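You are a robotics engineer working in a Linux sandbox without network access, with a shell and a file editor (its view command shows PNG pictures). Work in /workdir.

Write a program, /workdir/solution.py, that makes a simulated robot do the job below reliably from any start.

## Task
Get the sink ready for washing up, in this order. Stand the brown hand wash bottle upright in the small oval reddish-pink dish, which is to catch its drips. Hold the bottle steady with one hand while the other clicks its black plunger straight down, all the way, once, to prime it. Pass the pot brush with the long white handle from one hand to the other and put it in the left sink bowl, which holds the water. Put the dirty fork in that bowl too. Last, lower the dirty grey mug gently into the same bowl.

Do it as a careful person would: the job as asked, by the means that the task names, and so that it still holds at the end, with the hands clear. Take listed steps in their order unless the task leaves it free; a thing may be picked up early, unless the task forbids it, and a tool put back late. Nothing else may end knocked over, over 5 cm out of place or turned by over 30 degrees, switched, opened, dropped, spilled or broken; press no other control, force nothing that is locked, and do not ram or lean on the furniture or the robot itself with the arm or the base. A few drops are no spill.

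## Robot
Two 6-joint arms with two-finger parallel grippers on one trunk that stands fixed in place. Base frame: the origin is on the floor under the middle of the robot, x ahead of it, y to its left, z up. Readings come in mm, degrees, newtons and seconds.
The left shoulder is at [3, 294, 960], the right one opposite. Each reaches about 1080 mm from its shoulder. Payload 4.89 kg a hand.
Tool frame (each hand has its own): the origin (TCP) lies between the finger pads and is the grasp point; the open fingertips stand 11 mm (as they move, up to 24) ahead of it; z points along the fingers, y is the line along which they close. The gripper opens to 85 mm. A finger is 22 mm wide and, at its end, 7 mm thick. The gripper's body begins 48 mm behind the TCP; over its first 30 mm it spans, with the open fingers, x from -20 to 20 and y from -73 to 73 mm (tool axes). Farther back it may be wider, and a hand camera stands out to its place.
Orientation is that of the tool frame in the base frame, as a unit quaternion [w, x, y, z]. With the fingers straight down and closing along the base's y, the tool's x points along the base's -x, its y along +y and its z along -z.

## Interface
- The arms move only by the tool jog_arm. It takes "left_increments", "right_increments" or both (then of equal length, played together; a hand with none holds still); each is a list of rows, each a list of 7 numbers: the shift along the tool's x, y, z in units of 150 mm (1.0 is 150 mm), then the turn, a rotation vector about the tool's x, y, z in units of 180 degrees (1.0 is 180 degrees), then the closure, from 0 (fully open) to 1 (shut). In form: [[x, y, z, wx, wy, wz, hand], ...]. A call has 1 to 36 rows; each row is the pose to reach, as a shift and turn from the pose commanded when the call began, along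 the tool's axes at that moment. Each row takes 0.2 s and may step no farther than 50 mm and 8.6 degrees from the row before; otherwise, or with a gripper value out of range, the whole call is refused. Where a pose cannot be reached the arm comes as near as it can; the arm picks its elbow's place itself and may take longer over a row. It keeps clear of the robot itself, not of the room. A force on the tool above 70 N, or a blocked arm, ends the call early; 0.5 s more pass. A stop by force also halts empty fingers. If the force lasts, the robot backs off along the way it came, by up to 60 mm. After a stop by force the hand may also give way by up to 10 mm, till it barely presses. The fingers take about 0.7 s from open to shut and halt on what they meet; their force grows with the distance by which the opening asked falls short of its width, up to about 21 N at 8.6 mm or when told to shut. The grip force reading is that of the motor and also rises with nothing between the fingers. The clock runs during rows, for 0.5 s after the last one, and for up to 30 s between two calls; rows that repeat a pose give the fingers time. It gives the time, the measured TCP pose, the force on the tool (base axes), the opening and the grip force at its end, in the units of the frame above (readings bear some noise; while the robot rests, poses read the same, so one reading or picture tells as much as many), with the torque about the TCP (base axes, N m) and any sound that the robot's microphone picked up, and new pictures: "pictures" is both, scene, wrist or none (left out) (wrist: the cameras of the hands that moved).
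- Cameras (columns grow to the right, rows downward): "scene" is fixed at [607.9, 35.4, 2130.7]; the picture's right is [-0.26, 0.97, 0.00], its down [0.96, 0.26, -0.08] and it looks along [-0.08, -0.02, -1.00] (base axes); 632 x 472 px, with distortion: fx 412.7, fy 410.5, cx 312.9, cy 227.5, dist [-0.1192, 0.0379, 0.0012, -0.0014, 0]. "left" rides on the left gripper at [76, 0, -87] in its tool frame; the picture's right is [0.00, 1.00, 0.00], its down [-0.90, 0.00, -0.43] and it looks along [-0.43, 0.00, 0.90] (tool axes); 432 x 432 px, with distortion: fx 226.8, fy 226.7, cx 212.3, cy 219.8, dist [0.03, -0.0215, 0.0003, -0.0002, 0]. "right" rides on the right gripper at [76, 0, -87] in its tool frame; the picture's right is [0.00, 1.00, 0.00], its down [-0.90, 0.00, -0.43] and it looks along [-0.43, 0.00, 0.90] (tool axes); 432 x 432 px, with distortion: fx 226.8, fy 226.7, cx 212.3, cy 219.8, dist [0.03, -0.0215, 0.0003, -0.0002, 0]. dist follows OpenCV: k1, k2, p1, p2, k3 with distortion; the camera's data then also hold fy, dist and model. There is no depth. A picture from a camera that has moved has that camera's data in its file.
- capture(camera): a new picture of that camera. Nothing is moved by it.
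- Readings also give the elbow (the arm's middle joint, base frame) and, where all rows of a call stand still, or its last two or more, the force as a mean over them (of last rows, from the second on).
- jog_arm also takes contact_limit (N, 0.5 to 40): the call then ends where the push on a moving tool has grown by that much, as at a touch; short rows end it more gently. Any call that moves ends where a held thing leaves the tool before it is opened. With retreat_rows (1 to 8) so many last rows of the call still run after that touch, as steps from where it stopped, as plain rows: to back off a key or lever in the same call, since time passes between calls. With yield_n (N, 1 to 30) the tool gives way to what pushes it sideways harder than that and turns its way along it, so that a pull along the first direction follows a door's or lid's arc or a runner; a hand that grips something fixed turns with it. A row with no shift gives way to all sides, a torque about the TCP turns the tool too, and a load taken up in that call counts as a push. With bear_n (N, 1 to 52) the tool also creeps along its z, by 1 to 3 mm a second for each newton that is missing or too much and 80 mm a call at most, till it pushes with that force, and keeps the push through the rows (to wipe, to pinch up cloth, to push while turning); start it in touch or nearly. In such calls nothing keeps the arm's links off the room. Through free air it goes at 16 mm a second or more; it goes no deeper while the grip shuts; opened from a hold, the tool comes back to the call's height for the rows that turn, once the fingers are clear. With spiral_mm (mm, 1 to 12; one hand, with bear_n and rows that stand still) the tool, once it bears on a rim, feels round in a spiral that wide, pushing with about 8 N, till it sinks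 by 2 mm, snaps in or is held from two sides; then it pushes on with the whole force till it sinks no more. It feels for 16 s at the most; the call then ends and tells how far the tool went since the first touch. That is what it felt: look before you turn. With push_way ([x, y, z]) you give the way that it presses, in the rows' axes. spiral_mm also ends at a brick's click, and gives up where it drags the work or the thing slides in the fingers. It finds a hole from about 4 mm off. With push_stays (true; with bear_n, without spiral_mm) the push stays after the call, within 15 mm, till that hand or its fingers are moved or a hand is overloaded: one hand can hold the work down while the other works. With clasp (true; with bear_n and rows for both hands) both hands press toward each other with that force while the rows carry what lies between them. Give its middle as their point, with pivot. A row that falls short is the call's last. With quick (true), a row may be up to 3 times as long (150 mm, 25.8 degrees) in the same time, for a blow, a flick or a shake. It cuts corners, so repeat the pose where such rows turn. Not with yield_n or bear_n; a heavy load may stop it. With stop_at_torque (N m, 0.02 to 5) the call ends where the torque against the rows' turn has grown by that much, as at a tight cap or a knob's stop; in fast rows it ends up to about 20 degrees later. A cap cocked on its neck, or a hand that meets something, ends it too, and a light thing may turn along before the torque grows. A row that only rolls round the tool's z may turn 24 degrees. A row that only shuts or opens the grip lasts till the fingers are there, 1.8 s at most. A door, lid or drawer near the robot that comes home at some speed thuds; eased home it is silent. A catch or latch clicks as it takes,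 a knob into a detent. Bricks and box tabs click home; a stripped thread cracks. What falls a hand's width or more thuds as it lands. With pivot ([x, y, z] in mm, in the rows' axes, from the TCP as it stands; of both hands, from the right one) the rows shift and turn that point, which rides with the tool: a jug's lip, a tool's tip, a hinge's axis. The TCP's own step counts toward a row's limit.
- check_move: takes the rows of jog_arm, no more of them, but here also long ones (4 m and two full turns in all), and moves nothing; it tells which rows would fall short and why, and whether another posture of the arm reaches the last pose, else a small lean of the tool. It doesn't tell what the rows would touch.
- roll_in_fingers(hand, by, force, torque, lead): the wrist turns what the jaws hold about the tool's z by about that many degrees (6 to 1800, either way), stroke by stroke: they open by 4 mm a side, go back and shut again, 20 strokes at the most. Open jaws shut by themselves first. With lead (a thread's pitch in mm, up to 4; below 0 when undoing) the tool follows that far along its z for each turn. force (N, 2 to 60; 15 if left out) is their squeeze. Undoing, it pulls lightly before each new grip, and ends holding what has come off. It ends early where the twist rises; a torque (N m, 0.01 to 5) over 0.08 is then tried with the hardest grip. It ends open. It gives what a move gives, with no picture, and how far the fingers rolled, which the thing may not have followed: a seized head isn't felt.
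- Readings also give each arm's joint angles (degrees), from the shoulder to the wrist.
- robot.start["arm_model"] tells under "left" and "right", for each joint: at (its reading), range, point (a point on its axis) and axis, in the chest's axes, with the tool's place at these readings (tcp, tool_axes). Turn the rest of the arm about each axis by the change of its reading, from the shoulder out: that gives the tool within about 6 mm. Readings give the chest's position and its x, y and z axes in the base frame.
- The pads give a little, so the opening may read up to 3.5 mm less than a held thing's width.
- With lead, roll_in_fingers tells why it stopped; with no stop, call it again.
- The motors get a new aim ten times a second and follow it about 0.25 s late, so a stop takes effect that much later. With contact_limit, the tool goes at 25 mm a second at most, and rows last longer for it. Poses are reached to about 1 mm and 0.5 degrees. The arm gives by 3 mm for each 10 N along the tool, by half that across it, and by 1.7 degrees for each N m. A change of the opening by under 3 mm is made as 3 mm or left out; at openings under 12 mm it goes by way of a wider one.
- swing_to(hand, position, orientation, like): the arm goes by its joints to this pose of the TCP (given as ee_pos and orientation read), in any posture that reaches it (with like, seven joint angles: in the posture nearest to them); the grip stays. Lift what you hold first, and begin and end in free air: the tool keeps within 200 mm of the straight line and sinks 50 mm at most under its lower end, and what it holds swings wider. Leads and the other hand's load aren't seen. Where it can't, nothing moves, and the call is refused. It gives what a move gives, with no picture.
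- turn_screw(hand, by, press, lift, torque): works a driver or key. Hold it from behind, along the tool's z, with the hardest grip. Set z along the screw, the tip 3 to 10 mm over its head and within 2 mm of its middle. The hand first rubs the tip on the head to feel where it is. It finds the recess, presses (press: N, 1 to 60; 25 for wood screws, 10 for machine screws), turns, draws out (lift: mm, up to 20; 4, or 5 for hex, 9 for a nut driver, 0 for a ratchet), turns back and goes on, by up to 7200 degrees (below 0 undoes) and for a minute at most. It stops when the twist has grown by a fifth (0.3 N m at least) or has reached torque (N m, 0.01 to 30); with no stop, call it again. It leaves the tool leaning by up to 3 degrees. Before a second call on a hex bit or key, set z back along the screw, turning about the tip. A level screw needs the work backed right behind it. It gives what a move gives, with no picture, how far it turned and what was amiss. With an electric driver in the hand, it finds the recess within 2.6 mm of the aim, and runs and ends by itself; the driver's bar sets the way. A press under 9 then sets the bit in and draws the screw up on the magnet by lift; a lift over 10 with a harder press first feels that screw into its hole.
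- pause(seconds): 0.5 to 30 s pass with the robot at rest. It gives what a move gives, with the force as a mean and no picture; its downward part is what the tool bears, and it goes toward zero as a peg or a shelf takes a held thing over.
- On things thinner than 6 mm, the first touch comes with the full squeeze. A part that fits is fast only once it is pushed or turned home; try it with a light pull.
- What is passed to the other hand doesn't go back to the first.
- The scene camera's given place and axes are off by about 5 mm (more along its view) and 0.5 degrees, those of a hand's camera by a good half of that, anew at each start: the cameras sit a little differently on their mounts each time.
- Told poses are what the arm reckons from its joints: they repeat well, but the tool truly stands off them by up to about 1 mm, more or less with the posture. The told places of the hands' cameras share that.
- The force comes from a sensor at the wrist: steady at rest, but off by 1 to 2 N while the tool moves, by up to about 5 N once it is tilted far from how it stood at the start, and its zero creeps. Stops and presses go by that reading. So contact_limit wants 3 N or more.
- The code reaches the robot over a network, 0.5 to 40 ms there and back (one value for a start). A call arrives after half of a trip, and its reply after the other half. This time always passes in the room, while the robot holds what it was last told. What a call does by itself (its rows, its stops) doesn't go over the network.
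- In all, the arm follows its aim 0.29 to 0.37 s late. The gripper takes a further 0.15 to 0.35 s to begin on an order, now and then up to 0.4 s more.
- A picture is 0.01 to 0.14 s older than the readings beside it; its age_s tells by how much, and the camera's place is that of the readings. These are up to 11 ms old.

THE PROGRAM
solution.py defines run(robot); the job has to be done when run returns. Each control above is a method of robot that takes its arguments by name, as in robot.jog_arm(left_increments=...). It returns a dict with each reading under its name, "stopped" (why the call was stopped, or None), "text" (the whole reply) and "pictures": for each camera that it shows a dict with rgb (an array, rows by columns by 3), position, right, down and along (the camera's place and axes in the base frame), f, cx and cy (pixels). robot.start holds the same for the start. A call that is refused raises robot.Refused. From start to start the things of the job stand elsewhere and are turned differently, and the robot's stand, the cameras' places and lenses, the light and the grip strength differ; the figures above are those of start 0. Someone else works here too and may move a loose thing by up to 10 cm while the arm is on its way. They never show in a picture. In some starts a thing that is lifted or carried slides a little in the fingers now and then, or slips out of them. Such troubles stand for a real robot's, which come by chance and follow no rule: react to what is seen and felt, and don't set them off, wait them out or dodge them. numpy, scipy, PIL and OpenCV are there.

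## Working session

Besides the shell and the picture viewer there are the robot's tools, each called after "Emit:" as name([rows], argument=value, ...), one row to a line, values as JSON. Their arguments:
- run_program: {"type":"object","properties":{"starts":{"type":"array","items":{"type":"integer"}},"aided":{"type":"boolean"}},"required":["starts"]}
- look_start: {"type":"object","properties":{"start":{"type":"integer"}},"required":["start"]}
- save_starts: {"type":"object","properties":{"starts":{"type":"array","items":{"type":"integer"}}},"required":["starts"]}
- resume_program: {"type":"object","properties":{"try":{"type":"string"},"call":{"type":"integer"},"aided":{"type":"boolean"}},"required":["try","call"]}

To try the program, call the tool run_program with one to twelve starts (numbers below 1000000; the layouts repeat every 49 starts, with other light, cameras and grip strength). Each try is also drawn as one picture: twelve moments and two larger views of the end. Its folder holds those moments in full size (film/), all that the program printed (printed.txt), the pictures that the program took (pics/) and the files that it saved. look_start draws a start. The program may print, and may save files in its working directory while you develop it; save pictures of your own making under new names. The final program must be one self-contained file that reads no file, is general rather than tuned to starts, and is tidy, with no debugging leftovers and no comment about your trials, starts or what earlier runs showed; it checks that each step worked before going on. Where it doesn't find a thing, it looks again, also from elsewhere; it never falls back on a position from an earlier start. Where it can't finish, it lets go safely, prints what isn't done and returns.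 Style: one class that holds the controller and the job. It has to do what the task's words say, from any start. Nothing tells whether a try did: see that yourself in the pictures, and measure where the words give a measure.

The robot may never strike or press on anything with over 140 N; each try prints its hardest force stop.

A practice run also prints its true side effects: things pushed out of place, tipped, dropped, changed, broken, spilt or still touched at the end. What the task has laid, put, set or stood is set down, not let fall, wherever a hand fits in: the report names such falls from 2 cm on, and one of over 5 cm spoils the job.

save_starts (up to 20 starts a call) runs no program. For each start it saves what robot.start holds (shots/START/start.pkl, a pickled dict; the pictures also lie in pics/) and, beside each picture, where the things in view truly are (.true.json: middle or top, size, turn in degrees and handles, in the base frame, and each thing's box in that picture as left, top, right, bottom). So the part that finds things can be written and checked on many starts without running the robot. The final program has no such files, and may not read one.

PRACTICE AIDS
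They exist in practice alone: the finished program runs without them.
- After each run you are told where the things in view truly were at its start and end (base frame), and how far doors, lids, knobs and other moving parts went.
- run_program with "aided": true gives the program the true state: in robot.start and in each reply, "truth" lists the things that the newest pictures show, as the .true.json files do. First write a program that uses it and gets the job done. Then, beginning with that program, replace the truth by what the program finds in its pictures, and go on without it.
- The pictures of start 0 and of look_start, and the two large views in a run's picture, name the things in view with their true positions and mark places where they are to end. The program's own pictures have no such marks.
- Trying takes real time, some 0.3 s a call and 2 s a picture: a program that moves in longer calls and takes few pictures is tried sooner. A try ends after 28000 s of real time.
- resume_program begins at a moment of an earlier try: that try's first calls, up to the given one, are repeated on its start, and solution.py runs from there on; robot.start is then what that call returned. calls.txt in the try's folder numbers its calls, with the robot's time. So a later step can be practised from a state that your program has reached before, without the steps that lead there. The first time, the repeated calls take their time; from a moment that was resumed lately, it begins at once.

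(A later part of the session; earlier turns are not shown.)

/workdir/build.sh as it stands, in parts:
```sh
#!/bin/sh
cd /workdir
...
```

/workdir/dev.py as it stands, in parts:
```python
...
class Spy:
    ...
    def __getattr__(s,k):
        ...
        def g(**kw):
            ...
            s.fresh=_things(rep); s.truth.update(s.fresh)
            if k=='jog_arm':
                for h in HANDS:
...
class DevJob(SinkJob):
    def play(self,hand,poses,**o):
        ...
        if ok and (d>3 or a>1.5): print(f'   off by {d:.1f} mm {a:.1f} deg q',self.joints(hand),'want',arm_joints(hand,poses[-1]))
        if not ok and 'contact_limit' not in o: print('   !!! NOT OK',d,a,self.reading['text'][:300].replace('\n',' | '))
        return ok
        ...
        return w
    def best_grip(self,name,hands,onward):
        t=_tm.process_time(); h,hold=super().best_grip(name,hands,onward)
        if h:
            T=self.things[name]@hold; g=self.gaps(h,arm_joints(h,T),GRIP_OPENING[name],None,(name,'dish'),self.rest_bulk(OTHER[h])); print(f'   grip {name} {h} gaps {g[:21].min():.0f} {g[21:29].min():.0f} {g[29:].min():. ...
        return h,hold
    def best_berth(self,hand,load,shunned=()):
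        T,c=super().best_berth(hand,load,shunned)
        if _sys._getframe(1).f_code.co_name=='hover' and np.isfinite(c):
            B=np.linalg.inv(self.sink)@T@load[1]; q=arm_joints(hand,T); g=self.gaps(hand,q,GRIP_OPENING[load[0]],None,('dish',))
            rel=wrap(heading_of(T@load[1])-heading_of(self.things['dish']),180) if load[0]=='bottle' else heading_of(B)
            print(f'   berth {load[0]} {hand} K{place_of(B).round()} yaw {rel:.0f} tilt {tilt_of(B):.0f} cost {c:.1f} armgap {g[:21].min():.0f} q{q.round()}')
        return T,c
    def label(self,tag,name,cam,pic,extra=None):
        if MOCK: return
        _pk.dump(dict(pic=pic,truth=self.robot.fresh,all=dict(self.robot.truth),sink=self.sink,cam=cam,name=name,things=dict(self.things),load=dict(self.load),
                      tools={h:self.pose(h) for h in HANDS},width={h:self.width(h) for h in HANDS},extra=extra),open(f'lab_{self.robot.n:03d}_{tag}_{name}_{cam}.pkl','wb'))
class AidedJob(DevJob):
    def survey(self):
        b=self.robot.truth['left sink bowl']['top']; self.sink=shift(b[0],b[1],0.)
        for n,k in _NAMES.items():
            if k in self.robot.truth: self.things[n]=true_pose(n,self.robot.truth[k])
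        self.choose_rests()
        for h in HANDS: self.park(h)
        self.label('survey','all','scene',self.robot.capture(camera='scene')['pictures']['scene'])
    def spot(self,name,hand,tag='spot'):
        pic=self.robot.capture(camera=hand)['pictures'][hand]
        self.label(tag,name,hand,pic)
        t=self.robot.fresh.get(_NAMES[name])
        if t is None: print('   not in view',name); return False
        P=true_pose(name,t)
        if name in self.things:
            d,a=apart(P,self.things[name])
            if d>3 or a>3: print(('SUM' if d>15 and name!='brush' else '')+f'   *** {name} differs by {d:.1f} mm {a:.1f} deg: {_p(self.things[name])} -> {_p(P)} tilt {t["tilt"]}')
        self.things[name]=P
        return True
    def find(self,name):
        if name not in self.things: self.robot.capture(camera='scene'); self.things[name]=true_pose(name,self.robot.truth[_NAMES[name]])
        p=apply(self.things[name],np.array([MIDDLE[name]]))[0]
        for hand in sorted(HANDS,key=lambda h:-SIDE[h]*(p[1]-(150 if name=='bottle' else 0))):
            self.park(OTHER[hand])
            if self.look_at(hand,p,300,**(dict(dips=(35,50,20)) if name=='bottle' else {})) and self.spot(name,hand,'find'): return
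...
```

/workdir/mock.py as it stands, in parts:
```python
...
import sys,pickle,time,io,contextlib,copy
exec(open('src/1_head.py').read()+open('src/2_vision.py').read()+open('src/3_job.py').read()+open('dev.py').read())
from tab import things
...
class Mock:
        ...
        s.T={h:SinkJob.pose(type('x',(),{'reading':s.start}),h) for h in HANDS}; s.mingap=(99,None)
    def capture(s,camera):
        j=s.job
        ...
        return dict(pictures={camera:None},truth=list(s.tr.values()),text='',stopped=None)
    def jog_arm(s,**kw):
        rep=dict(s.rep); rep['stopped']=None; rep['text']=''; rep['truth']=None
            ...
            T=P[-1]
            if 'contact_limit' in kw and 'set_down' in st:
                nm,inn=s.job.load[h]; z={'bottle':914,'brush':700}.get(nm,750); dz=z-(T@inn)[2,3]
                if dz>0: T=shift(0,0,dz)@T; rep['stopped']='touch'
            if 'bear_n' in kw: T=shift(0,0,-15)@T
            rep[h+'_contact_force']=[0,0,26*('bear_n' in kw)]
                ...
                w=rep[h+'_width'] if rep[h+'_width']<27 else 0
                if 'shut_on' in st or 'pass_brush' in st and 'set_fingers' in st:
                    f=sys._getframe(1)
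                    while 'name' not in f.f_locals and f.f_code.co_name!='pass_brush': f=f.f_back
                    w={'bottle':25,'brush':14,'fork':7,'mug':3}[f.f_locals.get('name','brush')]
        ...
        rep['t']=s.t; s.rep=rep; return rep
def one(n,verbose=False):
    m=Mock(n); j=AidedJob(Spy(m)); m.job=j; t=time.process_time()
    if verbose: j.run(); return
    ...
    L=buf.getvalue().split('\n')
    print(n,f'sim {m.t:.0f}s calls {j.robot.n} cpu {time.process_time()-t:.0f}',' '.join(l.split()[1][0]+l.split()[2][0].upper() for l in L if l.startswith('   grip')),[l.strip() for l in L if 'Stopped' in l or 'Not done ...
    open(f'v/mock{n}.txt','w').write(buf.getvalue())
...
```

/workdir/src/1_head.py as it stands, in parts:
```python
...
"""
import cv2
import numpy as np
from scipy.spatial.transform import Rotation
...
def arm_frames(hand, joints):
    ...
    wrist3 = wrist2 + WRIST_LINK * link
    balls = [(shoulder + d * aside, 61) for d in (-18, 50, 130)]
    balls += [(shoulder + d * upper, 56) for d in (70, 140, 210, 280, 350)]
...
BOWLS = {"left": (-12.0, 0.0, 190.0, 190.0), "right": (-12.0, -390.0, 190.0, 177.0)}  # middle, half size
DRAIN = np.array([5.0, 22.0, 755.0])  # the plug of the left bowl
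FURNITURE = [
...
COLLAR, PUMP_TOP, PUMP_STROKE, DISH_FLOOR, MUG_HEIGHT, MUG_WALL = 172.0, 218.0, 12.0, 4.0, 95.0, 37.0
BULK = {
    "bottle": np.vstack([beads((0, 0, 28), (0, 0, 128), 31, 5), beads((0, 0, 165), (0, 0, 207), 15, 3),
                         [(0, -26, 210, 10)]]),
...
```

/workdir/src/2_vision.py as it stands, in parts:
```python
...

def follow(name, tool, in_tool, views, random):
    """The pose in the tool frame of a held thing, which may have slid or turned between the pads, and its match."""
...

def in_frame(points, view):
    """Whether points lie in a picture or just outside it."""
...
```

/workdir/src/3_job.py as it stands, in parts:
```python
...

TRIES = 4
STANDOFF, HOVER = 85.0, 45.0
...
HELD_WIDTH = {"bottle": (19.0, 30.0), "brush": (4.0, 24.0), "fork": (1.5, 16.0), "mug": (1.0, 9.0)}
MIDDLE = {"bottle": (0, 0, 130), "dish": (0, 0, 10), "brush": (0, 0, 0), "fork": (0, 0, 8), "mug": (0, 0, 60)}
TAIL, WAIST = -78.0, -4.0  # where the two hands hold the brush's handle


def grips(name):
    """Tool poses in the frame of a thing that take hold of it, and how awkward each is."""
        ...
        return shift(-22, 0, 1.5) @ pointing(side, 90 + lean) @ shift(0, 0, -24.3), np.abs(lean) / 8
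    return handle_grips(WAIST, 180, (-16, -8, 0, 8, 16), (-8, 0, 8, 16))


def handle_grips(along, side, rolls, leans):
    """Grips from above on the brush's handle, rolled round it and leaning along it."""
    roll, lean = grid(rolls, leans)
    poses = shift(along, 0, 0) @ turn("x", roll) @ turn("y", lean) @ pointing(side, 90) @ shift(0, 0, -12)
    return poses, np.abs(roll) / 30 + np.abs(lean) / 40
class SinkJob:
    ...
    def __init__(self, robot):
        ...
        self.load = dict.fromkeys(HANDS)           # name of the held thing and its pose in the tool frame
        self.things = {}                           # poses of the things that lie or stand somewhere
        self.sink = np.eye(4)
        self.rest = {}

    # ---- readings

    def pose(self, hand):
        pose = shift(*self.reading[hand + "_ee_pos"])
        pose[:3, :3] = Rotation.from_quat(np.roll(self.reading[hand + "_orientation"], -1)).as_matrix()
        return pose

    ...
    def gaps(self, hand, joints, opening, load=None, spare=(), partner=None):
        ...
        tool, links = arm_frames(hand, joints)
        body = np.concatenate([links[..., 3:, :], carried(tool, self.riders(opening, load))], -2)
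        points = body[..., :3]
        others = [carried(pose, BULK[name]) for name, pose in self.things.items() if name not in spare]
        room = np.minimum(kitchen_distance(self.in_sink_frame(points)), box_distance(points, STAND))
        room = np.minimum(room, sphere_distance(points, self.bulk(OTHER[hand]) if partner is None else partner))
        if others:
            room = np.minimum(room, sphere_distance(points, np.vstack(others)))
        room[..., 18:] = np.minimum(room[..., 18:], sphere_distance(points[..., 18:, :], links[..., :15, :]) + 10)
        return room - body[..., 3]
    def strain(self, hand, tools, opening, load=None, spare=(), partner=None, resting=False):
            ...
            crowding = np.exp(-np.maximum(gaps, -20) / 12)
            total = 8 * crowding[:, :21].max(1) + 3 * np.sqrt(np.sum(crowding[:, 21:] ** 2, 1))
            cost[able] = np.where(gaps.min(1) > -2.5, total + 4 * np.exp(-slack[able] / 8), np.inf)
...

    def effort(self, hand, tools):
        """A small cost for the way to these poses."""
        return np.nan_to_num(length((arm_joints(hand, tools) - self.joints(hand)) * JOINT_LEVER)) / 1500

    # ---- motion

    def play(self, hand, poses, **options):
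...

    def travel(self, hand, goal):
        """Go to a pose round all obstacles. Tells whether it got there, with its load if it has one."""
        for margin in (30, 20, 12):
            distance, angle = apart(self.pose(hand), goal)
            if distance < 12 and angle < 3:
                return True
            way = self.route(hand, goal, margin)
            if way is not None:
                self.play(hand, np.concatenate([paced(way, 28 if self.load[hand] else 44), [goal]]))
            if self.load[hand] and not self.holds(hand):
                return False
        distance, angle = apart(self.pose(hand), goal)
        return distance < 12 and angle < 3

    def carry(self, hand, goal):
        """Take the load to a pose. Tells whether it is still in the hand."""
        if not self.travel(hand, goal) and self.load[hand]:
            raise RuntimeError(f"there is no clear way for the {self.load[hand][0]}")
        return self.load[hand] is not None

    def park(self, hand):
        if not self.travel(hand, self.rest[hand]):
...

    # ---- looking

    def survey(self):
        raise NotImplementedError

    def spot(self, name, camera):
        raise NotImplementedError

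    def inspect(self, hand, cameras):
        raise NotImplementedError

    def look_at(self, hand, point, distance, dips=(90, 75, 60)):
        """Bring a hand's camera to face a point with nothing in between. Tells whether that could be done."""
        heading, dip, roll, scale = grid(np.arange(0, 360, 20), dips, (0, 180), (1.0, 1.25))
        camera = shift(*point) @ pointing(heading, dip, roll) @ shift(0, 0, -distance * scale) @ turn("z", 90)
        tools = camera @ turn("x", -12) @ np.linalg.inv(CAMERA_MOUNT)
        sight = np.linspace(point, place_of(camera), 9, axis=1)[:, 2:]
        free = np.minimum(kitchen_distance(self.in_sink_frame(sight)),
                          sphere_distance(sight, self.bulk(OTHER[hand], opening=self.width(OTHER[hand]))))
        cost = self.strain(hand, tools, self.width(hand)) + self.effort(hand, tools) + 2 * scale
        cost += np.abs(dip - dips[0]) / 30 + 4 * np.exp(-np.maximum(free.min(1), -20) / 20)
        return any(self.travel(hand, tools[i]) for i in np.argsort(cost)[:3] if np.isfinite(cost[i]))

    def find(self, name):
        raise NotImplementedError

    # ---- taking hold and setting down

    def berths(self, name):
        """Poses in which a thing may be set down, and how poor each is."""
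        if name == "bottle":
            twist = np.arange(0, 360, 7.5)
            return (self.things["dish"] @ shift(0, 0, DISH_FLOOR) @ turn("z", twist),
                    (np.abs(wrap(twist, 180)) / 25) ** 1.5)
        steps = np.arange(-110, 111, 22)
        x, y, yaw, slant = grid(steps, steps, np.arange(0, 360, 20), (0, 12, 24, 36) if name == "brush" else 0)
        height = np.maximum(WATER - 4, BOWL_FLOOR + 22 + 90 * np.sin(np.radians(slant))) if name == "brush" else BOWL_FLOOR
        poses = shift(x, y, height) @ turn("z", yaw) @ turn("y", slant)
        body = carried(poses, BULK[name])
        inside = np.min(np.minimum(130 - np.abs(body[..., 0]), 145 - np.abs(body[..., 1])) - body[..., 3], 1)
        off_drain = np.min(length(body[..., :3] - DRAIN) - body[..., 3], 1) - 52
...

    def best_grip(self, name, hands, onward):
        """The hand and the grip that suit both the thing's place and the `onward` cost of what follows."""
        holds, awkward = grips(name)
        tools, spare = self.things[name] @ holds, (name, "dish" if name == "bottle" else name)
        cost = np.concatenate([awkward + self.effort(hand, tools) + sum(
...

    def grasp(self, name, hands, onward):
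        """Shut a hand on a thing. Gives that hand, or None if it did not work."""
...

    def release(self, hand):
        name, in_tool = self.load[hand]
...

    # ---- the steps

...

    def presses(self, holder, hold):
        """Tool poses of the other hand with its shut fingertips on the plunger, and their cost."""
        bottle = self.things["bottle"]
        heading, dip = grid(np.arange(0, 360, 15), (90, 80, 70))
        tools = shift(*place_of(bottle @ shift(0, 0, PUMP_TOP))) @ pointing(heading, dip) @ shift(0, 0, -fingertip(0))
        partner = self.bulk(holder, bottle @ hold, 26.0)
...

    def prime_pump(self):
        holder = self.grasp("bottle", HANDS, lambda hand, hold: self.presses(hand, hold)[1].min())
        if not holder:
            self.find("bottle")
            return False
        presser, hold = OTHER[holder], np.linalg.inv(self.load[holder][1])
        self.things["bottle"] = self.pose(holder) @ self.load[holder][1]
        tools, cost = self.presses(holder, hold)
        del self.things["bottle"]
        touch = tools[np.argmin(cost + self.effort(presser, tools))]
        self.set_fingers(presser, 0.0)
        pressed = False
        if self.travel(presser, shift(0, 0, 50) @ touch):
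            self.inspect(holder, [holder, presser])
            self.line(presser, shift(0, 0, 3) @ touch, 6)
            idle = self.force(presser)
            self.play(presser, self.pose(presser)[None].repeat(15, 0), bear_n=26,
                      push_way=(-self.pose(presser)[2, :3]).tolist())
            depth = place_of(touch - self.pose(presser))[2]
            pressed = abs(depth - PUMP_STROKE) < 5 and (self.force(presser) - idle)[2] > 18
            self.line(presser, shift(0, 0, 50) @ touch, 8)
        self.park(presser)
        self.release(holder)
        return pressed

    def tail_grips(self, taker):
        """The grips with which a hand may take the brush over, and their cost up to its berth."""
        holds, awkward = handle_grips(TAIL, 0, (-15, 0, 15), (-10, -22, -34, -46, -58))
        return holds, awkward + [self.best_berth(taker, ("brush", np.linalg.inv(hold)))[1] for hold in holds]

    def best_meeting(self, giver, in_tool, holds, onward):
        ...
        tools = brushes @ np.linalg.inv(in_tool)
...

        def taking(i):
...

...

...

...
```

```bash
cd /workdir && cp src/3_job.py v/3_job_ctx3.py && cp dev.py v/dev_ctx3.py && python3 - <<'E'
p='src/2_vision.py'; s=open(p).read()
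a=s.index('def follow('); b=s.index('def in_frame')
open('v/follow.py','w').write(s[a:b])
s=s[:a]+s[b:]
open(p,'w').write(s)

p='src/1_head.py'; s=open(p).read()
s=s.replace("balls = [(shoulder + d * aside, 61) for d in (-18, 50, 130)]","balls = [(shoulder + d * aside, radius) for d, radius in ((130, 61), (50, 61), (-18, 78))]")
s=s.replace('''BULK = {
''','''MIDDLE = {"bottle": (0, 0, 130), "dish": (0, 0, 10), "brush": (0, 0, 0), "fork": (0, 0, 8), "mug": (0, 0, 60)}
BULK = {
''')
open(p,'w').write(s)

p='src/3_job.py'; s=open(p).read()
def sub(a,b,new):
    global s
    i=s.index(a); j=s.index(b,i) if b else len(s)
    s=s[:i]+new+s[j:]
sub('TRIES = 4','def grips(','''TRIES = 6
STANDOFF, HOVER = 85.0, 45.0
FROM_ABOVE, FROM_THE_SIDE = (90, 75, 60), (35, 50, 20)  # dips of a camera's view, the best first
SURE_MATCH, FAIR_MATCH = 5.0, 2.5
LOOK_FIRST = {"mug": (-200, 610), "dish": (-250, 350), "bottle": (240, 170), "fork": (-270, -250), "brush": (-12, -420)}
GRIP_OPENING = {"bottle": 44.0, "brush": 40.0, "fork": 36.0, "mug": 32.0}
HELD_WIDTH = {"bottle": (19.0, 30.0), "brush": (4.0, 24.0), "fork": (1.5, 16.0), "mug": (1.0, 9.0)}
TAIL, WAIST = -78.0, -4.0  # where the two hands hold the brush's handle


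''')
s=s.replace("return handle_grips(WAIST, 180, (-16, -8, 0, 8, 16), (-8, 0, 8, 16))","return handle_grips(WAIST, 180, 12, (-16, -8, 0, 8, 16), (-8, 0, 8, 16))")
s=s.replace("def handle_grips(along, side, rolls, leans):","def handle_grips(along, side, ahead, rolls, leans):").replace("pointing(side, 90) @ shift(0, 0, -12)","pointing(side, 90) @ shift(0, 0, -ahead)")
sub('        self.things = {}  ','    # ---- readings','''        self.things = {}                           # poses of the things that lie or stand somewhere
        self.booked = {}                           # poses that are kept free for things yet to come
        self.unseen = []                           # boxes to keep out of until they have been looked into
        self.mount = {}                            # how far each hand's camera sits off its told place
        self.rest = {}
        self.sink = np.eye(4)
        self.taker = None                          # the hand that the brush has been passed to
        self.failures = 0                          # of the step in hand

''')
s=s.replace('''        body = np.concatenate([links[..., 3:, :], carried(tool, self.riders(opening, load))], -2)
        points = body[..., :3]
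''','''        body = np.concatenate([links[..., 2:, :], carried(tool, self.riders(opening, load))], -2)
        points, local = body[..., :3], self.in_sink_frame(body[..., :3])
''')
s=s.replace('''        room = np.minimum(kitchen_distance(self.in_sink_frame(points)), box_distance(points, STAND))
''','''        room = np.minimum(np.minimum(kitchen_distance(local), box_distance(local, self.unseen)), box_distance(points, STAND))
''')
s=s.replace("room[..., 18:] = np.minimum(room[..., 18:], sphere_distance(points[..., 18:, :], links[..., :15, :]) + 10)","room[..., 19:] = np.minimum(room[..., 19:], sphere_distance(points[..., 19:, :], links[..., :15, :]) + 10)")
s=s.replace("crowding[:, :21].max(1)","crowding[:, :22].max(1)").replace("crowding[:, 21:]","crowding[:, 22:]")
sub('    def effort(','    # ---- motion','''    def effort(self, hand, tools):
        """A small cost for the way to these poses, with a share of chance so that a failed choice is not repeated."""
        way = np.nan_to_num(length((arm_joints(hand, tools) - self.joints(hand)) * JOINT_LEVER))
        return way / 1500 + self.random.uniform(0, self.failures, way.shape)

''')
sub('    def travel(','    def park(','''    def travel(self, hand, goal):
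        """Go to a pose round all obstacles. Tells whether it got there, with its load if it has one."""
        def arrived():
            distance, angle = apart(self.pose(hand), goal)
            return distance < 12 and angle < 3

        for margin in (30, 20, 12):
            way = None if arrived() else self.route(hand, goal, margin)
            if way is None:
                continue
            self.play(hand, np.concatenate([paced(way, 28 if self.load[hand] else 44), [goal]]))
            if self.load[hand] and not self.holds(hand):
                return False
            if self.reading["stopped"]:
                behind = way[:np.argmin(np.add(*apart(way, self.pose(hand))))][:-16:-1]
                self.play(hand, paced(np.concatenate([[self.pose(hand)], behind]), 15)) if len(behind) else None
                return False
        return arrived()

''')
sub('    # ---- looking','    # ---- taking hold','''    # ---- looking

    def view(self, camera, screens=()):
        """A new picture, ready for matching; the arms and the given spheres hide what lies behind them."""
        picture = dict(self.robot.capture(camera=camera)["pictures"][camera])
        if camera in HANDS:
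            picture["position"] = picture["position"] + self.pose(camera)[:3, :3] @ self.mount[camera]
        return prepare(picture, np.vstack([self.bulk(hand) for hand in HANDS] + list(screens)))

    def look_at(self, hand, point, dips=FROM_ABOVE):
        """Bring a hand's camera to face a point with nothing in between. Tells whether that could be done."""
        heading, dip, roll, distance = grid(np.arange(0, 360, 20), dips, (0, 180), (300, 375))
        camera = shift(*point) @ pointing(heading, dip, roll) @ shift(0, 0, -distance) @ turn("z", 90)
        tools = camera @ turn("x", -12) @ np.linalg.inv(CAMERA_MOUNT)
        sight = np.linspace(point, place_of(camera), 9, axis=1)[:, 2:]
        free = np.minimum(kitchen_distance(self.in_sink_frame(sight)),
                          sphere_distance(sight, self.bulk(OTHER[hand], opening=self.width(OTHER[hand]))))
        cost = self.strain(hand, tools, self.width(hand)) + self.effort(hand, tools) + distance / 150
        cost += np.abs(dip - dips[0]) / 30 + 4 * np.exp(-np.maximum(free.min(1), -20) / 20)
        return any(self.travel(hand, tools[i]) for i in np.argsort(cost)[:3] if np.isfinite(cost[i]))

    def last_place(self, name):
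        """The x, y and heading in the sink frame at which a thing was last seen, or None."""
        return flat(np.linalg.inv(self.sink) @ self.things[name]) if name in self.things else None

    def spot(self, name, hand, around=None):
        """Seek a thing in a new picture, near its last place or widely round another. Tells whether it is there."""
        hiding = [carried(self.things["bottle"], BULK["bottle"])] if name == "dish" and "bottle" in self.things else []
        last = self.last_place(name)
        middle, reach = (last, 120) if around is None else (around, 220)
        pose, match = locate(name, [self.view(hand, hiding)], self.sink, middle, reach, self.random, last,
                             self.last_place("dish"))
        stayed = pose is not None and last is not None and apart(pose, self.things[name])[0] < 12
        if match < (FAIR_MATCH if stayed else SURE_MATCH):
            return False
        if stayed and around is None and name in ("bottle", "mug"):  # from close by, their heading hardly shows
            pose[:3, :3] = self.things[name][:3, :3]
        self.things[name] = pose
        return True

    def search_for(self, name):
        """Look where a thing was last seen, then ever farther from there. Gives the hand that sees it, or None."""
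        first = self.last_place(name)[:2] if name in self.things else np.array(LOOK_FIRST[name], float)
        places = np.transpose(grid((-250, -10, 230), np.arange(-650, 1100, 240)))
        places = places[np.isfinite(surface_height(*places.T))]
        for x, y in [first, *places[np.argsort(length(places - first))]]:
            height = np.nan_to_num(surface_height(x, y), nan=COUNTER) + MIDDLE[name][2]
            point = place_of(self.sink @ shift(x, y, height))
            for hand in HANDS if point[1] > 0 else HANDS[::-1]:
                self.park(OTHER[hand])
                dips = FROM_THE_SIDE if name == "bottle" and height > COUNTER else FROM_ABOVE
                if self.look_at(hand, point, dips) and self.spot(name, hand, (x, y)):
                    return hand
        self.things.pop(name, None)
        return None

    def find(self, name):
        hand = self.search_for(name)
        if hand is None:
            raise RuntimeError(f"the {name} is nowhere to be seen")
        return hand

    def find_sink(self):
        for _ in range(3):
            views = [self.view(camera) for camera in (*HANDS, "scene")]
            self.sink, match = locate_sink(views, self.random)
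            if match > 30:
                closer, match = locate_sink(views[:2], self.random, self.sink)
                self.sink = closer if match > 15 else self.sink
                return
            for hand in HANDS:
                self.line(hand, shift(-20, 70 * SIDE[hand], 30) @ self.pose(hand))
        raise RuntimeError("the sink is nowhere to be seen")

    def check_cameras(self):
        for hand in HANDS:
            offset, match = mount_error(self.robot.start["pictures"][hand], self.pose(hand), self.width(hand), self.random)
            self.mount[hand] = offset * (match > SURE_MATCH)

    def survey(self):
        """Find the sink, a resting pose for each arm at its own side, and the things of the job."""
        self.check_cameras()
        self.find_sink()
        for hand in HANDS:
            x, y, z = grid((250, 330), (480, 560, 640), (1280, 1380))
            tools = shift(x, SIDE[hand] * y, z) @ pointing(0, 90)
            self.rest[hand] = tools[np.argmin(self.strain(hand, tools, OPEN) + (640 - y) / 400 + z / 1000)]
        self.unseen = [(COUNTER_EDGE + 15, WALL, -900, 1330, COUNTER, COUNTER + MUG_HEIGHT)]
        for name in LOOK_FIRST:
            self.search_for(name)
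        self.unseen = []

''')
sub('    def berths(','    def best_grip(','''    def berths(self, name, aside=False):
        """Poses in which a thing may be set down, at its goal or aside on the counter, and how poor each is."""
        if aside:
            x, y, yaw = grid(np.arange(-260, 200, 50), np.arange(-600, 1100, 60), np.arange(0, 360, 30))
            poses = lying(name, np.c_[x, y, yaw])
            x, y = carried(poses, BULK[name]).T[:2]
            cost = np.where(np.all((surface_height(x, y) >= COUNTER) & (x > COUNTER_EDGE + 30), 0),
                            np.abs((self.sink @ poses)[:, 1, 3]) / 60, np.inf)
        elif name == "bottle":
            twist = np.arange(0, 360, 7.5)
            return (self.things["dish"] @ shift(0, 0, DISH_FLOOR) @ turn("z", twist),
                    (np.abs(wrap(twist, 180)) / 25) ** 1.5)
        else:
            steps = np.arange(-110, 111, 22)
            x, y, yaw, slant = grid(steps, steps, np.arange(0, 360, 15), (0, 12, 24, 36) if name == "brush" else 0)
            afloat = np.maximum(WATER - 4, BOWL_FLOOR + 22 + 90 * np.sin(np.radians(slant)))
            poses = shift(x, y, afloat if name == "brush" else BOWL_FLOOR) @ turn("z", yaw) @ turn("y", slant)
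            x, y, _, radius = carried(poses, BULK[name]).T
            inside = np.min(np.minimum(130 - np.abs(x), 145 - np.abs(y)) - radius, 0)
            cost = 2 * np.exp(-inside / 14) + slant / 5
        poses, cost = poses[cost < 18], cost[cost < 18]
        taken = [carried(np.linalg.inv(self.sink) @ pose, BULK[other])
                 for other, pose in [*self.things.items(), *self.booked.items()] if other != name]
        taken = np.vstack(taken + [DRAIN] * (name != "brush")) * (1, 1, 0, 1)
        body = carried(poses, BULK[name])
        room = np.min(sphere_distance(body[..., :3] * (1, 1, 0), taken) - body[..., 3], 1)
        return self.sink @ poses, cost + 4 * np.exp(-np.maximum(room, -30) / 14)

    def best_berth(self, hand, load, berths, shunned=()):
        """The tool pose that best sets a load down in one of the berths, unlike the shunned ones, and its cost."""
        name, in_tool = load
        tools = berths[0] @ np.linalg.inv(in_tool)
        opening, spare, partner = GRIP_OPENING[name], self.spared(name), self.rest_bulk(OTHER[hand])
        cost = berths[1] + self.effort(hand, tools)
        for distance, angle in (apart(tools, tool) for tool in shunned):
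            cost = cost + 4 * (distance < 50) + 8 * (angle < 25)

        def strain(part):
            total = self.strain(hand, tools[part], opening, load, spare, partner, resting=True)
            able = np.isfinite(total)
            for clear in (shift(0, 0, HOVER) @ tools[part][able], tools[part][able] @ shift(0, 0, -STANDOFF)):
                total[able] += self.strain(hand, clear, opening, None, spare, partner) / 2
            return total

        best, total = cheapest(cost, strain, 150)
        return (None, total) if best is None else (tools[best], total)

    @staticmethod
    def spared(name):
        """The things that are no obstacle while this one is handled."""
        return ("bottle", "dish") if name == "bottle" else (name,)

    def berth_cost(self, name, aside=False):
        """A function of a hand and its grip that tells how well the thing could then be set down."""
        berths = self.berths(name, aside)
        return lambda hand, hold: self.best_berth(hand, (name, np.linalg.inv(hold)), berths)[1]

''')
s=s.replace('''self.things[name] @ holds, (name, "dish" if name == "bottle" else name)''','''self.things[name] @ holds, self.spared(name)''')
sub('    def grasp(','    def release(','''    def grasp(self, name, hand, hold):
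        """Shut a hand on a thing, looking again on the last stretch. Tells whether it holds it."""
        if hand is None:
            raise RuntimeError(f"no hand can get at the {name}")
        planned = self.things[name]

        def still_there():
            return self.spot(name, hand) and max(np.divide(apart(planned, self.things[name]), (18, 12))) < 1

        self.park(OTHER[hand])
        self.set_fingers(hand, GRIP_OPENING[name])
        if not self.travel(hand, planned @ hold @ shift(0, 0, -STANDOFF)):
            return False
        for back in (0.45 * STANDOFF, 0.0):
            if not still_there():
                break
            untouched = self.feel(hand, self.things[name] @ hold @ shift(0, 0, -back), limit=6)
        else:
            if still_there() and apart(self.pose(hand), self.things[name] @ hold)[0] < 9:
                if not untouched:
                    self.back_off(hand, 1.5)
                self.set_fingers(hand, 0.0)
                self.load[hand] = name, np.linalg.inv(self.pose(hand)) @ self.things.pop(name)
                if self.holds(hand):
                    return True
                self.set_fingers(hand, GRIP_OPENING[name])
        self.back_off(hand, STANDOFF + place_of(np.linalg.inv(planned @ hold) @ self.pose(hand))[2])
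        return False

    def lift(self, name, hand, hold):
        """Take hold of a thing and lift it. Tells whether it came along."""
        if self.grasp(name, hand, hold):
            self.line(hand, shift(0, 0, 14) @ self.pose(hand), 5)
            if self.holds(hand):
                self.back_off(hand, 50)
        return bool(self.load[hand]) and self.holds(hand)

    def put_down(self, hand, aside=False):
        """Carry the load to a berth and let go of it there. Tells whether it did; if not, the load has slipped out."""
        name, shunned = self.load[hand][0], []
        while self.load[hand]:
            goal, _ = self.best_berth(hand, self.load[hand], self.berths(name, aside), shunned)
            if goal is None or len(shunned) == TRIES:
                raise RuntimeError(f"there is no place within reach for the {name}")
            if self.travel(hand, shift(0, 0, HOVER) @ goal):
                if self.lower(hand, goal, 9 + 3 * len(shunned), name == "bottle" and not aside):
                    self.release(hand)
                    return True
                self.line(hand, shift(0, 0, place_of(goal - self.pose(hand))[2] + HOVER) @ self.pose(hand), 8)
            shunned.append(goal)
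        return False

    def lower(self, hand, goal, leeway, into_dish):
        """Lower the load till it rests, at most `leeway` above its berth. The other hand watches the dish."""
        def dish_offset():
            if not (watched and self.spot("dish", OTHER[hand])):
                return np.zeros(3)
            return place_of(self.things["dish"] - self.pose(hand) @ self.load[hand][1]) * (1, 1, 0)

        watched = into_dish and self.look_at(OTHER[hand], place_of(self.things["dish"]) + [0, 0, 50], FROM_THE_SIDE)
        for height in (HOVER - 10, 20)[:1 + watched]:
            offset = dish_offset()
            if length(offset) > 20:
                return False
            goal = shift(*offset) @ goal
            self.line(hand, shift(0, 0, height) @ goal, 5)
        afloat = self.load[hand][0] == "brush" and place_of(goal)[2] < COUNTER
        for _ in range(2):
            self.feel(hand, shift(0, 0, 0 if afloat else -12) @ goal, pace=3)
            if not self.holds(hand):
                return False
            if place_of(self.pose(hand) - goal)[2] < 4:
                break
        return place_of(self.pose(hand) - goal)[2] < leeway and length(dish_offset()) < 15

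''')
sub('    # ---- the steps','    def presses(','''    def move(self, name, hands=HANDS, aside=False):
        """Find a thing, take it to its berth and set it down. Gives the hand that did it, or None."""
        self.find(name)
        hand, hold = self.best_grip(name, hands, self.berth_cost(name, aside))
        return hand if self.lift(name, hand, hold) and self.put_down(hand, aside) else None

    # ---- the steps

    def bottle_in_dish(self):
        if not self.spot("dish", self.find("bottle")):
            self.find("dish")
        return length(place_of(self.things["bottle"] - self.things["dish"])[:2]) < 18

    def stand_bottle(self):
        self.find("dish")
        return bool(self.move("bottle")) and self.bottle_in_dish()

    def keep_bottle_standing(self):
        return self.bottle_in_dish() or self.stand_bottle()

''')
sub('    def prime_pump(','    def best_meeting(','''    def prime_pump(self):
        """Hold the bottle by its collar and push the plunger down with the other hand's fingertips till it stops."""
        if not self.keep_bottle_standing():
            return False
        holder, hold = self.best_grip("bottle", HANDS, lambda hand, hold: self.presses(hand, hold)[1].min())
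        if not self.grasp("bottle", holder, hold):
            return False
        presser, pressed = OTHER[holder], False
        tools, cost = self.presses(holder, np.linalg.inv(self.load[holder][1]), self.pose(holder) @ self.load[holder][1])
        touch = tools[np.argmin(cost + self.effort(presser, tools))]
        self.set_fingers(presser, 0.0)
        if self.travel(presser, shift(0, 0, 50) @ touch):
            self.line(presser, shift(0, 0, 3) @ touch, 6)
            idle = self.force(presser)
            self.play(presser, self.pose(presser)[None].repeat(15, 0), bear_n=26,
                      push_way=(-self.pose(presser)[2, :3]).tolist())
            depth = place_of(touch - self.pose(presser))[2]
            pressed = -3 < depth - PUMP_STROKE < 8 and (self.force(presser) - idle)[2] > 18
            self.line(presser, shift(0, 0, 50) @ touch, 8)
        self.park(presser)
        self.release(holder)
        return pressed

    def tail_grips(self, taker):
        """The grips with which a hand may take the brush over, and their cost up to its berth."""
        holds, awkward = handle_grips(TAIL, 0, 5, (-15, 0, 15), (-10, -22, -34, -46, -58))
        onward = self.berth_cost("brush")
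        return holds, awkward + [onward(taker, hold) for hold in holds]

''')
s=s.replace('''    def presses(self, holder, hold):
        """Tool poses of the other hand with its shut fingertips on the plunger, and their cost."""
        bottle = self.things["bottle"]
''','''    def presses(self, holder, hold, bottle):
        """Tool poses of the other hand with its shut fingertips on the plunger, and their cost."""
''')
s=s.replace('''        holder, hold = self.best_grip("bottle", HANDS, lambda hand, hold: self.presses(hand, hold)[1].min())
''','''        bottle = self.things["bottle"]
        holder, hold = self.best_grip("bottle", HANDS, lambda hand, hold: self.presses(hand, hold, bottle)[1].min())
''')
s=s.replace('''        tools, cost = self.presses(holder, np.linalg.inv(self.load[holder][1]), self.pose(holder) @ self.load[holder][1])
''','''        in_tool = self.load[holder][1]
        tools, cost = self.presses(holder, np.linalg.inv(in_tool), self.pose(holder) @ in_tool)
''')
sub('    def pass_brush(',None,'''    def pass_brush(self, giver):
        """Hand the brush over in the air. Tells whether the other hand has it; if not, it has slipped out."""
        taker, in_tool = OTHER[giver], self.load[giver][1]
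        self.set_fingers(taker, GRIP_OPENING["brush"])
        for _ in range(TRIES):
            self.park(taker)
            _, brush, hold = self.best_meeting(giver, in_tool, *self.tail_grips(taker))
            if brush is None:
                break
            met = (self.travel(giver, brush @ np.linalg.inv(in_tool))
                   and self.travel(taker, brush @ hold @ shift(0, 0, -STANDOFF)))
            if not (self.load[giver] and self.holds(giver)):
                return False
            if met and self.take_over(taker, hold):
                self.taker, self.load[giver] = taker, None
                self.set_fingers(giver, GRIP_OPENING["brush"])
                self.back_off(giver)
                self.park(giver)
                return self.holds(taker)
            self.failures += 1
        raise RuntimeError("the other hand got no hold on the brush")

    def take_over(self, taker, hold):
        """Shut a hand on the brush that the other one holds out, or draw back if it is not between the fingers."""
        brush = self.pose(OTHER[taker]) @ self.load[OTHER[taker]][1]
        self.feel(taker, brush @ hold, limit=6)
        if apart(self.pose(taker), brush @ hold)[0] < 8:
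            self.set_fingers(taker, 0.0)
            if HELD_WIDTH["brush"][0] < self.width(taker) < HELD_WIDTH["brush"][1]:
                self.load[taker] = "brush", np.linalg.inv(self.pose(taker)) @ brush
                return True
            self.set_fingers(taker, GRIP_OPENING["brush"])
        self.line(taker, brush @ hold @ shift(0, 0, -STANDOFF), 12)
        return False

    def book_mug_berth(self):
        """Keep the best place for the mug free of the brush and the fork."""
        if "mug" in self.things:
            hand, hold = self.best_grip("mug", HANDS, self.berth_cost("mug"))
            if hand:
                in_tool = np.linalg.inv(hold)
                self.booked["mug"] = self.best_berth(hand, ("mug", in_tool), self.berths("mug"))[0] @ in_tool

    def move_brush(self):
        if self.taker:  # it slipped out after the pass, and must not go back to the first hand
            return self.put_in_bowl("brush", [self.taker])
        self.book_mug_berth()
        self.find("brush")
        takes = {hand: self.tail_grips(OTHER[hand]) for hand in HANDS}
        giver, hold = self.best_grip("brush", HANDS,
                                     lambda hand, hold: self.best_meeting(hand, np.linalg.inv(hold), *takes[hand])[0])
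        if giver is None:  # only the hand that must take it over gets at it: that one first lays it out for the other
            self.move("brush", aside=True)
            return False
        return (self.lift("brush", giver, hold) and self.pass_brush(giver) and self.put_down(self.taker)
                and self.in_bowl("brush", self.taker))

    def put_in_bowl(self, name, hands=HANDS):
        hand = self.move(name, hands)
        return bool(hand) and self.in_bowl(name, hand)

    def in_bowl(self, name, hand):
        """Look into the left bowl to see how its contents have settled. Tells whether the thing is among them."""
        def inside(thing):
            return thing in self.things and bowl_inset(self.last_place(thing), "left") > 0

        if self.look_at(hand, place_of(self.sink) + [0, 0, WATER]):
            for thing in filter(inside, ("brush", "fork", "mug")):
                self.spot(thing, hand)
        return inside(name)

    def let_go(self):
        """Set down whatever is still held, on the counter or else on what lies below it."""
        for hand in HANDS:
            with contextlib.suppress(RuntimeError):
                if self.load[hand]:
                    self.put_down(hand, aside=True)
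            if self.load[hand]:
                self.feel(hand, shift(0, 0, BOWL_FLOOR - place_of(self.pose(hand))[2]) @ self.pose(hand))
                self.release(hand)

    def run(self):
        steps = [("stand the bottle in the dish", self.stand_bottle),
                 ("prime the pump", self.prime_pump),
                 ("pass the brush into the left bowl", self.move_brush),
                 ("put the fork into the left bowl", lambda: self.put_in_bowl("fork")),
                 ("lower the mug into the left bowl", lambda: self.put_in_bowl("mug")),
                 ("see that the bottle still stands in the dish", self.keep_bottle_standing)]
        try:
            self.survey()
            while steps:
                if steps[0][1]():
                    print("Done:", steps.pop(0)[0])
                    self.failures = 0
                elif self.failures < TRIES:
                    self.failures += 1
                else:
                    raise RuntimeError("try after try has failed")
            for hand in HANDS:
                self.park(hand)
        except (RuntimeError, self.robot.Refused) as trouble:
            print(f"Stopped: {trouble}.")
            print("Not done:", "; ".join(words for words, _ in steps) or "clearing the hands away")
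            self.let_go()


def run(robot):
    SinkJob(robot).run()
''')
s=s.replace("+ z / 100 - 10\n","+ z / 100 - 10\n        cost += self.random.uniform(0, self.failures, len(cost))\n")
s=s.replace('''                behind = way[:np.argmin(np.add(*apart(way, self.pose(hand))))][:-16:-1]
                self.play(hand, paced(np.concatenate([[self.pose(hand)], behind]), 15)) if len(behind) else None
''','''                behind = way[:np.argmin(np.add(*apart(way, self.pose(hand)))) + 1][:-16:-1]
                self.play(hand, paced(np.concatenate([[self.pose(hand)], behind]), 15))
''')
open(p,'w').write(s)
p='src/1_head.py'; s=open(p).read()
s=s.replace("import cv2\n","import contextlib\n\nimport cv2\n").replace("DRAIN = np.array([5.0, 22.0, 755.0])  # the plug of the left bowl","DRAIN = np.array([[5.0, 22.0, 755.0, 46.0]])  # a sphere round the plug of the left bowl")
open(p,'w').write(s)

# ---- dev overlay
p='dev.py'; s=open(p).read()
i=s.index("    def best_grip("); s=s[:i]+'''    def best_grip(self,name,hands,onward):
        t=_tm.process_time(); h,hold=super().best_grip(name,hands,onward)
        if h:
            T=self.things[name]@hold; g=self.gaps(h,arm_joints(h,T),GRIP_OPENING[name],None,(name,'dish'),self.rest_bulk(OTHER[h])); print(f'   {"book" if _sys._getframe(1).f_code.co_name=="book_mug_berth" else "grip"} {name} {h} gaps {g[:22].min():.0f} {g[22:30].min():.0f} {g[30:].min():.0f} z{T[:3,2]*100} x{T[:3,0]*100} q{arm_joints(h,T)} {_tm.process_time()-t:.1f}s')
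        return h,hold
    def best_berth(self,hand,load,berths,shunned=()):
        T,c=super().best_berth(hand,load,berths,shunned)
        if _sys._getframe(1).f_code.co_name=='put_down' and np.isfinite(c):
            B=np.linalg.inv(self.sink)@T@load[1]; q=arm_joints(hand,T); g=self.gaps(hand,q,GRIP_OPENING[load[0]],None,('dish',))
            rel=wrap(heading_of(T@load[1])-heading_of(self.things['dish']),180) if load[0]=='bottle' else heading_of(B)
            b=carried(T@load[1],BULK[load[0]]); o=np.vstack([carried(P,BULK[n]) for n,P in self.things.items()])*(1,1,0,1); sep=np.min(sphere_distance(b[:,:3]*(1,1,0),o)-b[:,3])
            print(('SUM again' if shunned else '')+f'   berth {load[0]} {hand} K{place_of(B).round()} yaw {rel:.0f} tilt {tilt_of(B):.0f} cost {c:.1f} sep {sep:.0f} armgap {g[:22].min():.0f} q{q.round()}')
        return T,c
    def label(self,tag,name,cam,pic,extra=None):
        if MOCK: return
        _pk.dump(dict(pic=pic,truth=self.robot.fresh,all=dict(self.robot.truth),sink=self.sink,cam=cam,name=name,things=dict(self.things),load=dict(self.load),mount=dict(self.mount),
                      tools={h:self.pose(h) for h in HANDS},width={h:self.width(h) for h in HANDS},extra=extra),open(f'lab_{self.robot.n:03d}_{tag}_{name}_{cam}.pkl','wb'))
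    def find_sink(self):
        super().find_sink(); b=self.robot.truth.get('left sink bowl')
        print('   sink',flat(self.sink),b and b['top'],'mount',self.mount)
    def spot(self,name,hand,around=None):
        before=self.things.get(name); keep=dict(self.things); t0=_tm.process_time(); r=super().spot(name,hand,around); now=self.things; self.things=keep
        self.label('spot' if around is None else 'find',name,hand,self.robot.pic,(_FOUND[0],_FOUND[1],around)); self.things=now
        t=self.robot.fresh.get(_NAMES[name]); P=_FOUND[0]; msg=f'#{self.robot.n} spot {name} {hand} {"ok" if r else "NO"} match {_FOUND[1]:.1f} {_tm.process_time()-t0:.1f}s'
        if P is not None: msg+=f' K{flat(np.linalg.inv(self.sink)@P)}'
        big=not r
        if r and before is not None:
            d,a=apart(before,self.things[name]); msg+=f' moved {d:.1f} {a:.0f}'; big=d>15 and bowl_inset(self.last_place(name),'left')<0
        if t and P is not None:
            E=np.linalg.inv(true_pose(name,t))@P; msg+=f' err {place_of(E)} {heading_of(E):.0f} tilt {t["tilt"]}'; big|=r and length(place_of(E)[:2])>12
        print(('SUM ' if big else '')+msg)
        return r
    def holds(self,hand):
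        name=self.load[hand][0]; r=super().holds(hand)
        if not r: print('SUM lost',name,'call',self.robot.n,'w',self.width(hand),'at',_p(np.linalg.inv(self.sink)@self.things[name]))
        return r
    def lower(self,hand,goal,*a):
        r=super().lower(hand,goal,*a); print(('' if r else 'SUM')+f'   lowered {r} {place_of(self.pose(hand)-goal)}'); return r
    def prime_pump(self):
        r=super().prime_pump()
        if not r: print('SUM prime failed',self.robot.n)
        return r
_FOUND=[None,0]; _locate=locate
def locate(*a,**k):
    _FOUND[:]=_locate(*a,**k); return tuple(_FOUND)
MOCK=False
def run(robot):
    job=DevJob(Spy(robot)); job.run()
    print('calls',job.robot.n,'t',job.reading['t'],'real',round(_tm.time()-job.robot.t0),'cpu',round(_tm.process_time()))
'''
s=s.replace("            if k=='jog_arm':","            if k=='capture': s.pic=rep['pictures'][kw['camera']]\n            if k=='jog_arm':")
s=s.replace("if not ok and 'contact_limit' not in o: print('   !!! NOT OK'","if not ok and 'contact_limit' not in o: print('SUM !!! NOT OK',self.robot.n")
open(p,'w').write(s)
p='mock.py'; s=open(p).read()
i=s.index("    def capture("); j=s.index("    def jog_arm(")
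s=s[:i]+s[j:]
s=s.replace("if 'contact_limit' in kw and 'set_down' in st:\n                nm,inn=s.job.load[h]; z={'bottle':914,'brush':700}.get(nm,750); dz=z-(T@inn)[2,3]","if 'contact_limit' in kw and 'lower' in st:\n                nm,inn=s.job.load[h]; z={'bottle':914,'brush':700 if (T@inn)[2,3]<900 else 924}.get(nm,750); dz=z-(T@inn)[2,3]")
s=s.replace("if 'shut_on' in st or 'pass_brush' in st and 'set_fingers' in st:","if ('grasp' in st or 'take_over' in st) and 'set_fingers' in st:").replace("f.f_code.co_name!='pass_brush'","f.f_code.co_name!='take_over'")
s=s.replace("T=shift(0,0,-15)@T","T=shift(0,0,-17)@T")
s=s.replace("def one(n,verbose=False):\n    m=Mock(n); j=AidedJob(Spy(m))",'''class MockJob(DevJob):
    def check_cameras(self): pass
    def find_sink(self):
        b=self.robot.truth['left sink bowl']['top']; self.sink=shift(b[0],b[1],0.)
    def spot(self,name,hand,around=None):
        self.robot.n+=1
        if name not in self.things: self.things[name]=true_pose(name,self.robot.truth[_NAMES[name]])
        return True
def one(n,verbose=False):
    m=Mock(n); j=MockJob(Spy(m))''')
s=s.replace("or '!!!' in l]","or '!!!' in l or 'SUM' in l]")
s=s.replace("if l.startswith('   grip')),","if l.startswith('   grip')),'sep',[l.split('sep ')[1].split()[0] for l in L if 'berth' in l and 'sep' in l][1:],")
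open(p,'w').write(s)
E
./build.sh dev; python3 mock.py 0 2>&1 | grep -v "^#" | cut -c1-200
```

```text
1444 solution.py
   grip bottle right gaps 82 23 19 z[ 74.6  57.2 -34.2] x[-27.1 -20.8 -94. ] q[ 19.2  50.1  63.5 182.6  72.9  -6.4] 0.1s
   berth bottle right K[-289.  189.  914.] yaw 0 tilt 0 cost 2.1 sep -43 armgap 81 q[ 35.   6. 135. 208.  62. -11.]
   lowered True [0. 0. 0.]
Done: stand the bottle in the dish
   grip bottle right gaps 54 141 114 z[ 86.4  45.9 -20.8] x[-18.4  -9.8 -97.8] q[ 60.3  18.7 126.7 221.3 121.6   7.5] 0.5s
   off by 17.0 mm 0.0 deg q [ 30.5 -10.5  99.6  89.1  90.  -89.5] want [ 30.5 -10.4  97.   86.6  90.  -89.5]
Done: prime the pump
   book mug left gaps 56 68 88 z[   0.    0. -100.] x[-96.6 -25.9  -0. ] q[-31.9 -33.1 133.7 100.6  90.  -16.9] 4.6s
   grip brush right gaps 35 2 14 z[-13.6  -2.9 -99. ] x[ 96.9  20.6 -13.9] q[-26.2  34.9 101.1 129.7  94.9 142.1] 4.6s
   berth brush left K[ 22.  88. 796.] yaw 15 tilt 12 cost 6.4 sep 197 armgap 27 q[ 35.  42.  83. 120. 107.  46.]
   lowered True [-0.  0.  0.]
Done: pass the brush into the left bowl
   grip fork right gaps 82 2 19 z[   0.   -0. -100.] x[-10.5  99.5  -0. ] q[  2.  -18.5 136.7 118.2  90.   86. ] 1.0s
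   berth fork right K[ 66. -44. 750.] yaw 60 tilt 0 cost 9.5 sep 30 armgap 45 q[ 11.  41.  91. 132.  90. -49.]
   lowered True [ 0. -0.  0.]
Done: put the fork into the left bowl
   grip mug left gaps 60 68 88 z[   0.    0. -100.] x[-86.6 -50.   -0. ] q[-32.3 -35.  134.4  99.4  90.   -2.3] 2.3s
   berth mug left K[-66. -66. 750.] yaw -45 tilt 0 cost 5.0 sep 27 armgap 39 q[ 36.  48.  67. 114.  90. -24.]
   lowered True [-0.  0.  0.]
Done: lower the mug into the left bowl
Done: see that the bottle still stands in the dish
```

```bash
cd /workdir && python3 - <<'E'
p='src/3_job.py'; s=open(p).read()
s=s.replace('''        while self.load[hand]:
            goal, _ = self.best_berth(hand, self.load[hand], self.berths(name, aside), shunned)''','''        while self.load[hand]:
            self.park(OTHER[hand])
            goal, _ = self.best_berth(hand, self.load[hand], self.berths(name, aside), shunned)''')
a=s.index("        presser, pressed = OTHER[holder], False"); b=s.index("    def tail_grips")
s=s[:a]+'''        try:
            pressed = self.press(holder)
            self.park(OTHER[holder])
        finally:
            self.release(holder)
        return pressed

'''+s[b:]
s=s.replace('''    def prime_pump(self):
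        """Hold the bottle by its collar and push the plunger down with the other hand's fingertips till it stops."""
''','''    def press(self, holder):
        """Push the plunger of the held bottle down with the other hand. Tells whether it stopped at the stroke's end."""
        presser, in_tool = OTHER[holder], self.load[holder][1]
        tools, cost = self.presses(holder, np.linalg.inv(in_tool), self.pose(holder) @ in_tool)
        touch = tools[np.argmin(cost + self.effort(presser, tools))]
        self.set_fingers(presser, 0.0)
        if not self.travel(presser, shift(0, 0, 50) @ touch):
            return False
        self.line(presser, shift(0, 0, 3) @ touch, 6)
        idle = self.force(presser)
        self.play(presser, self.pose(presser)[None].repeat(15, 0), bear_n=26, push_way=(-self.pose(presser)[2, :3]).tolist())
        depth, push = place_of(touch - self.pose(presser))[2], (self.force(presser) - idle)[2]
        self.line(presser, shift(0, 0, 50) @ touch, 8)
        return -3 < depth - PUMP_STROKE < 8 and push > 18

    def prime_pump(self):
''')
open(p,'w').write(s)
E
./build.sh dev; timeout 560 python3 mock.py l 1 10 11 15 8 46 2 3 4 5 6 7 9 12 13 14 2>&1 | cut -c1-330
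```

```text
1449 solution.py
1 sim 297s calls 137 cpu 24 bL bR bR fL mL sep ['249', '13', '16'] ['route left margin 30 FAILED 2.2s']
11 sim 276s calls 137 cpu 26 bR bR bR fL mL sep ['354', '34', '37'] []
8 sim 287s calls 138 cpu 20 bR bR bR fR mL sep ['283', '23', '34'] []
2 sim 283s calls 139 cpu 22 bR bR bR fR mL sep ['279', '30', '27'] []
4 sim 295s calls 139 cpu 24 bR bR bR fR mL sep ['289', '34', '37'] []
7 sim 290s calls 137 cpu 23 bR bR bR fR mL sep ['192', '22', '25'] []
12 sim 280s calls 138 cpu 25 bR bR bR fR mL sep ['203', '28', '43'] ['route right margin 30 FAILED 2.5s']
14 sim 297s calls 139 cpu 23 bR bR bR fR mL sep ['294', '22', '25'] []
```

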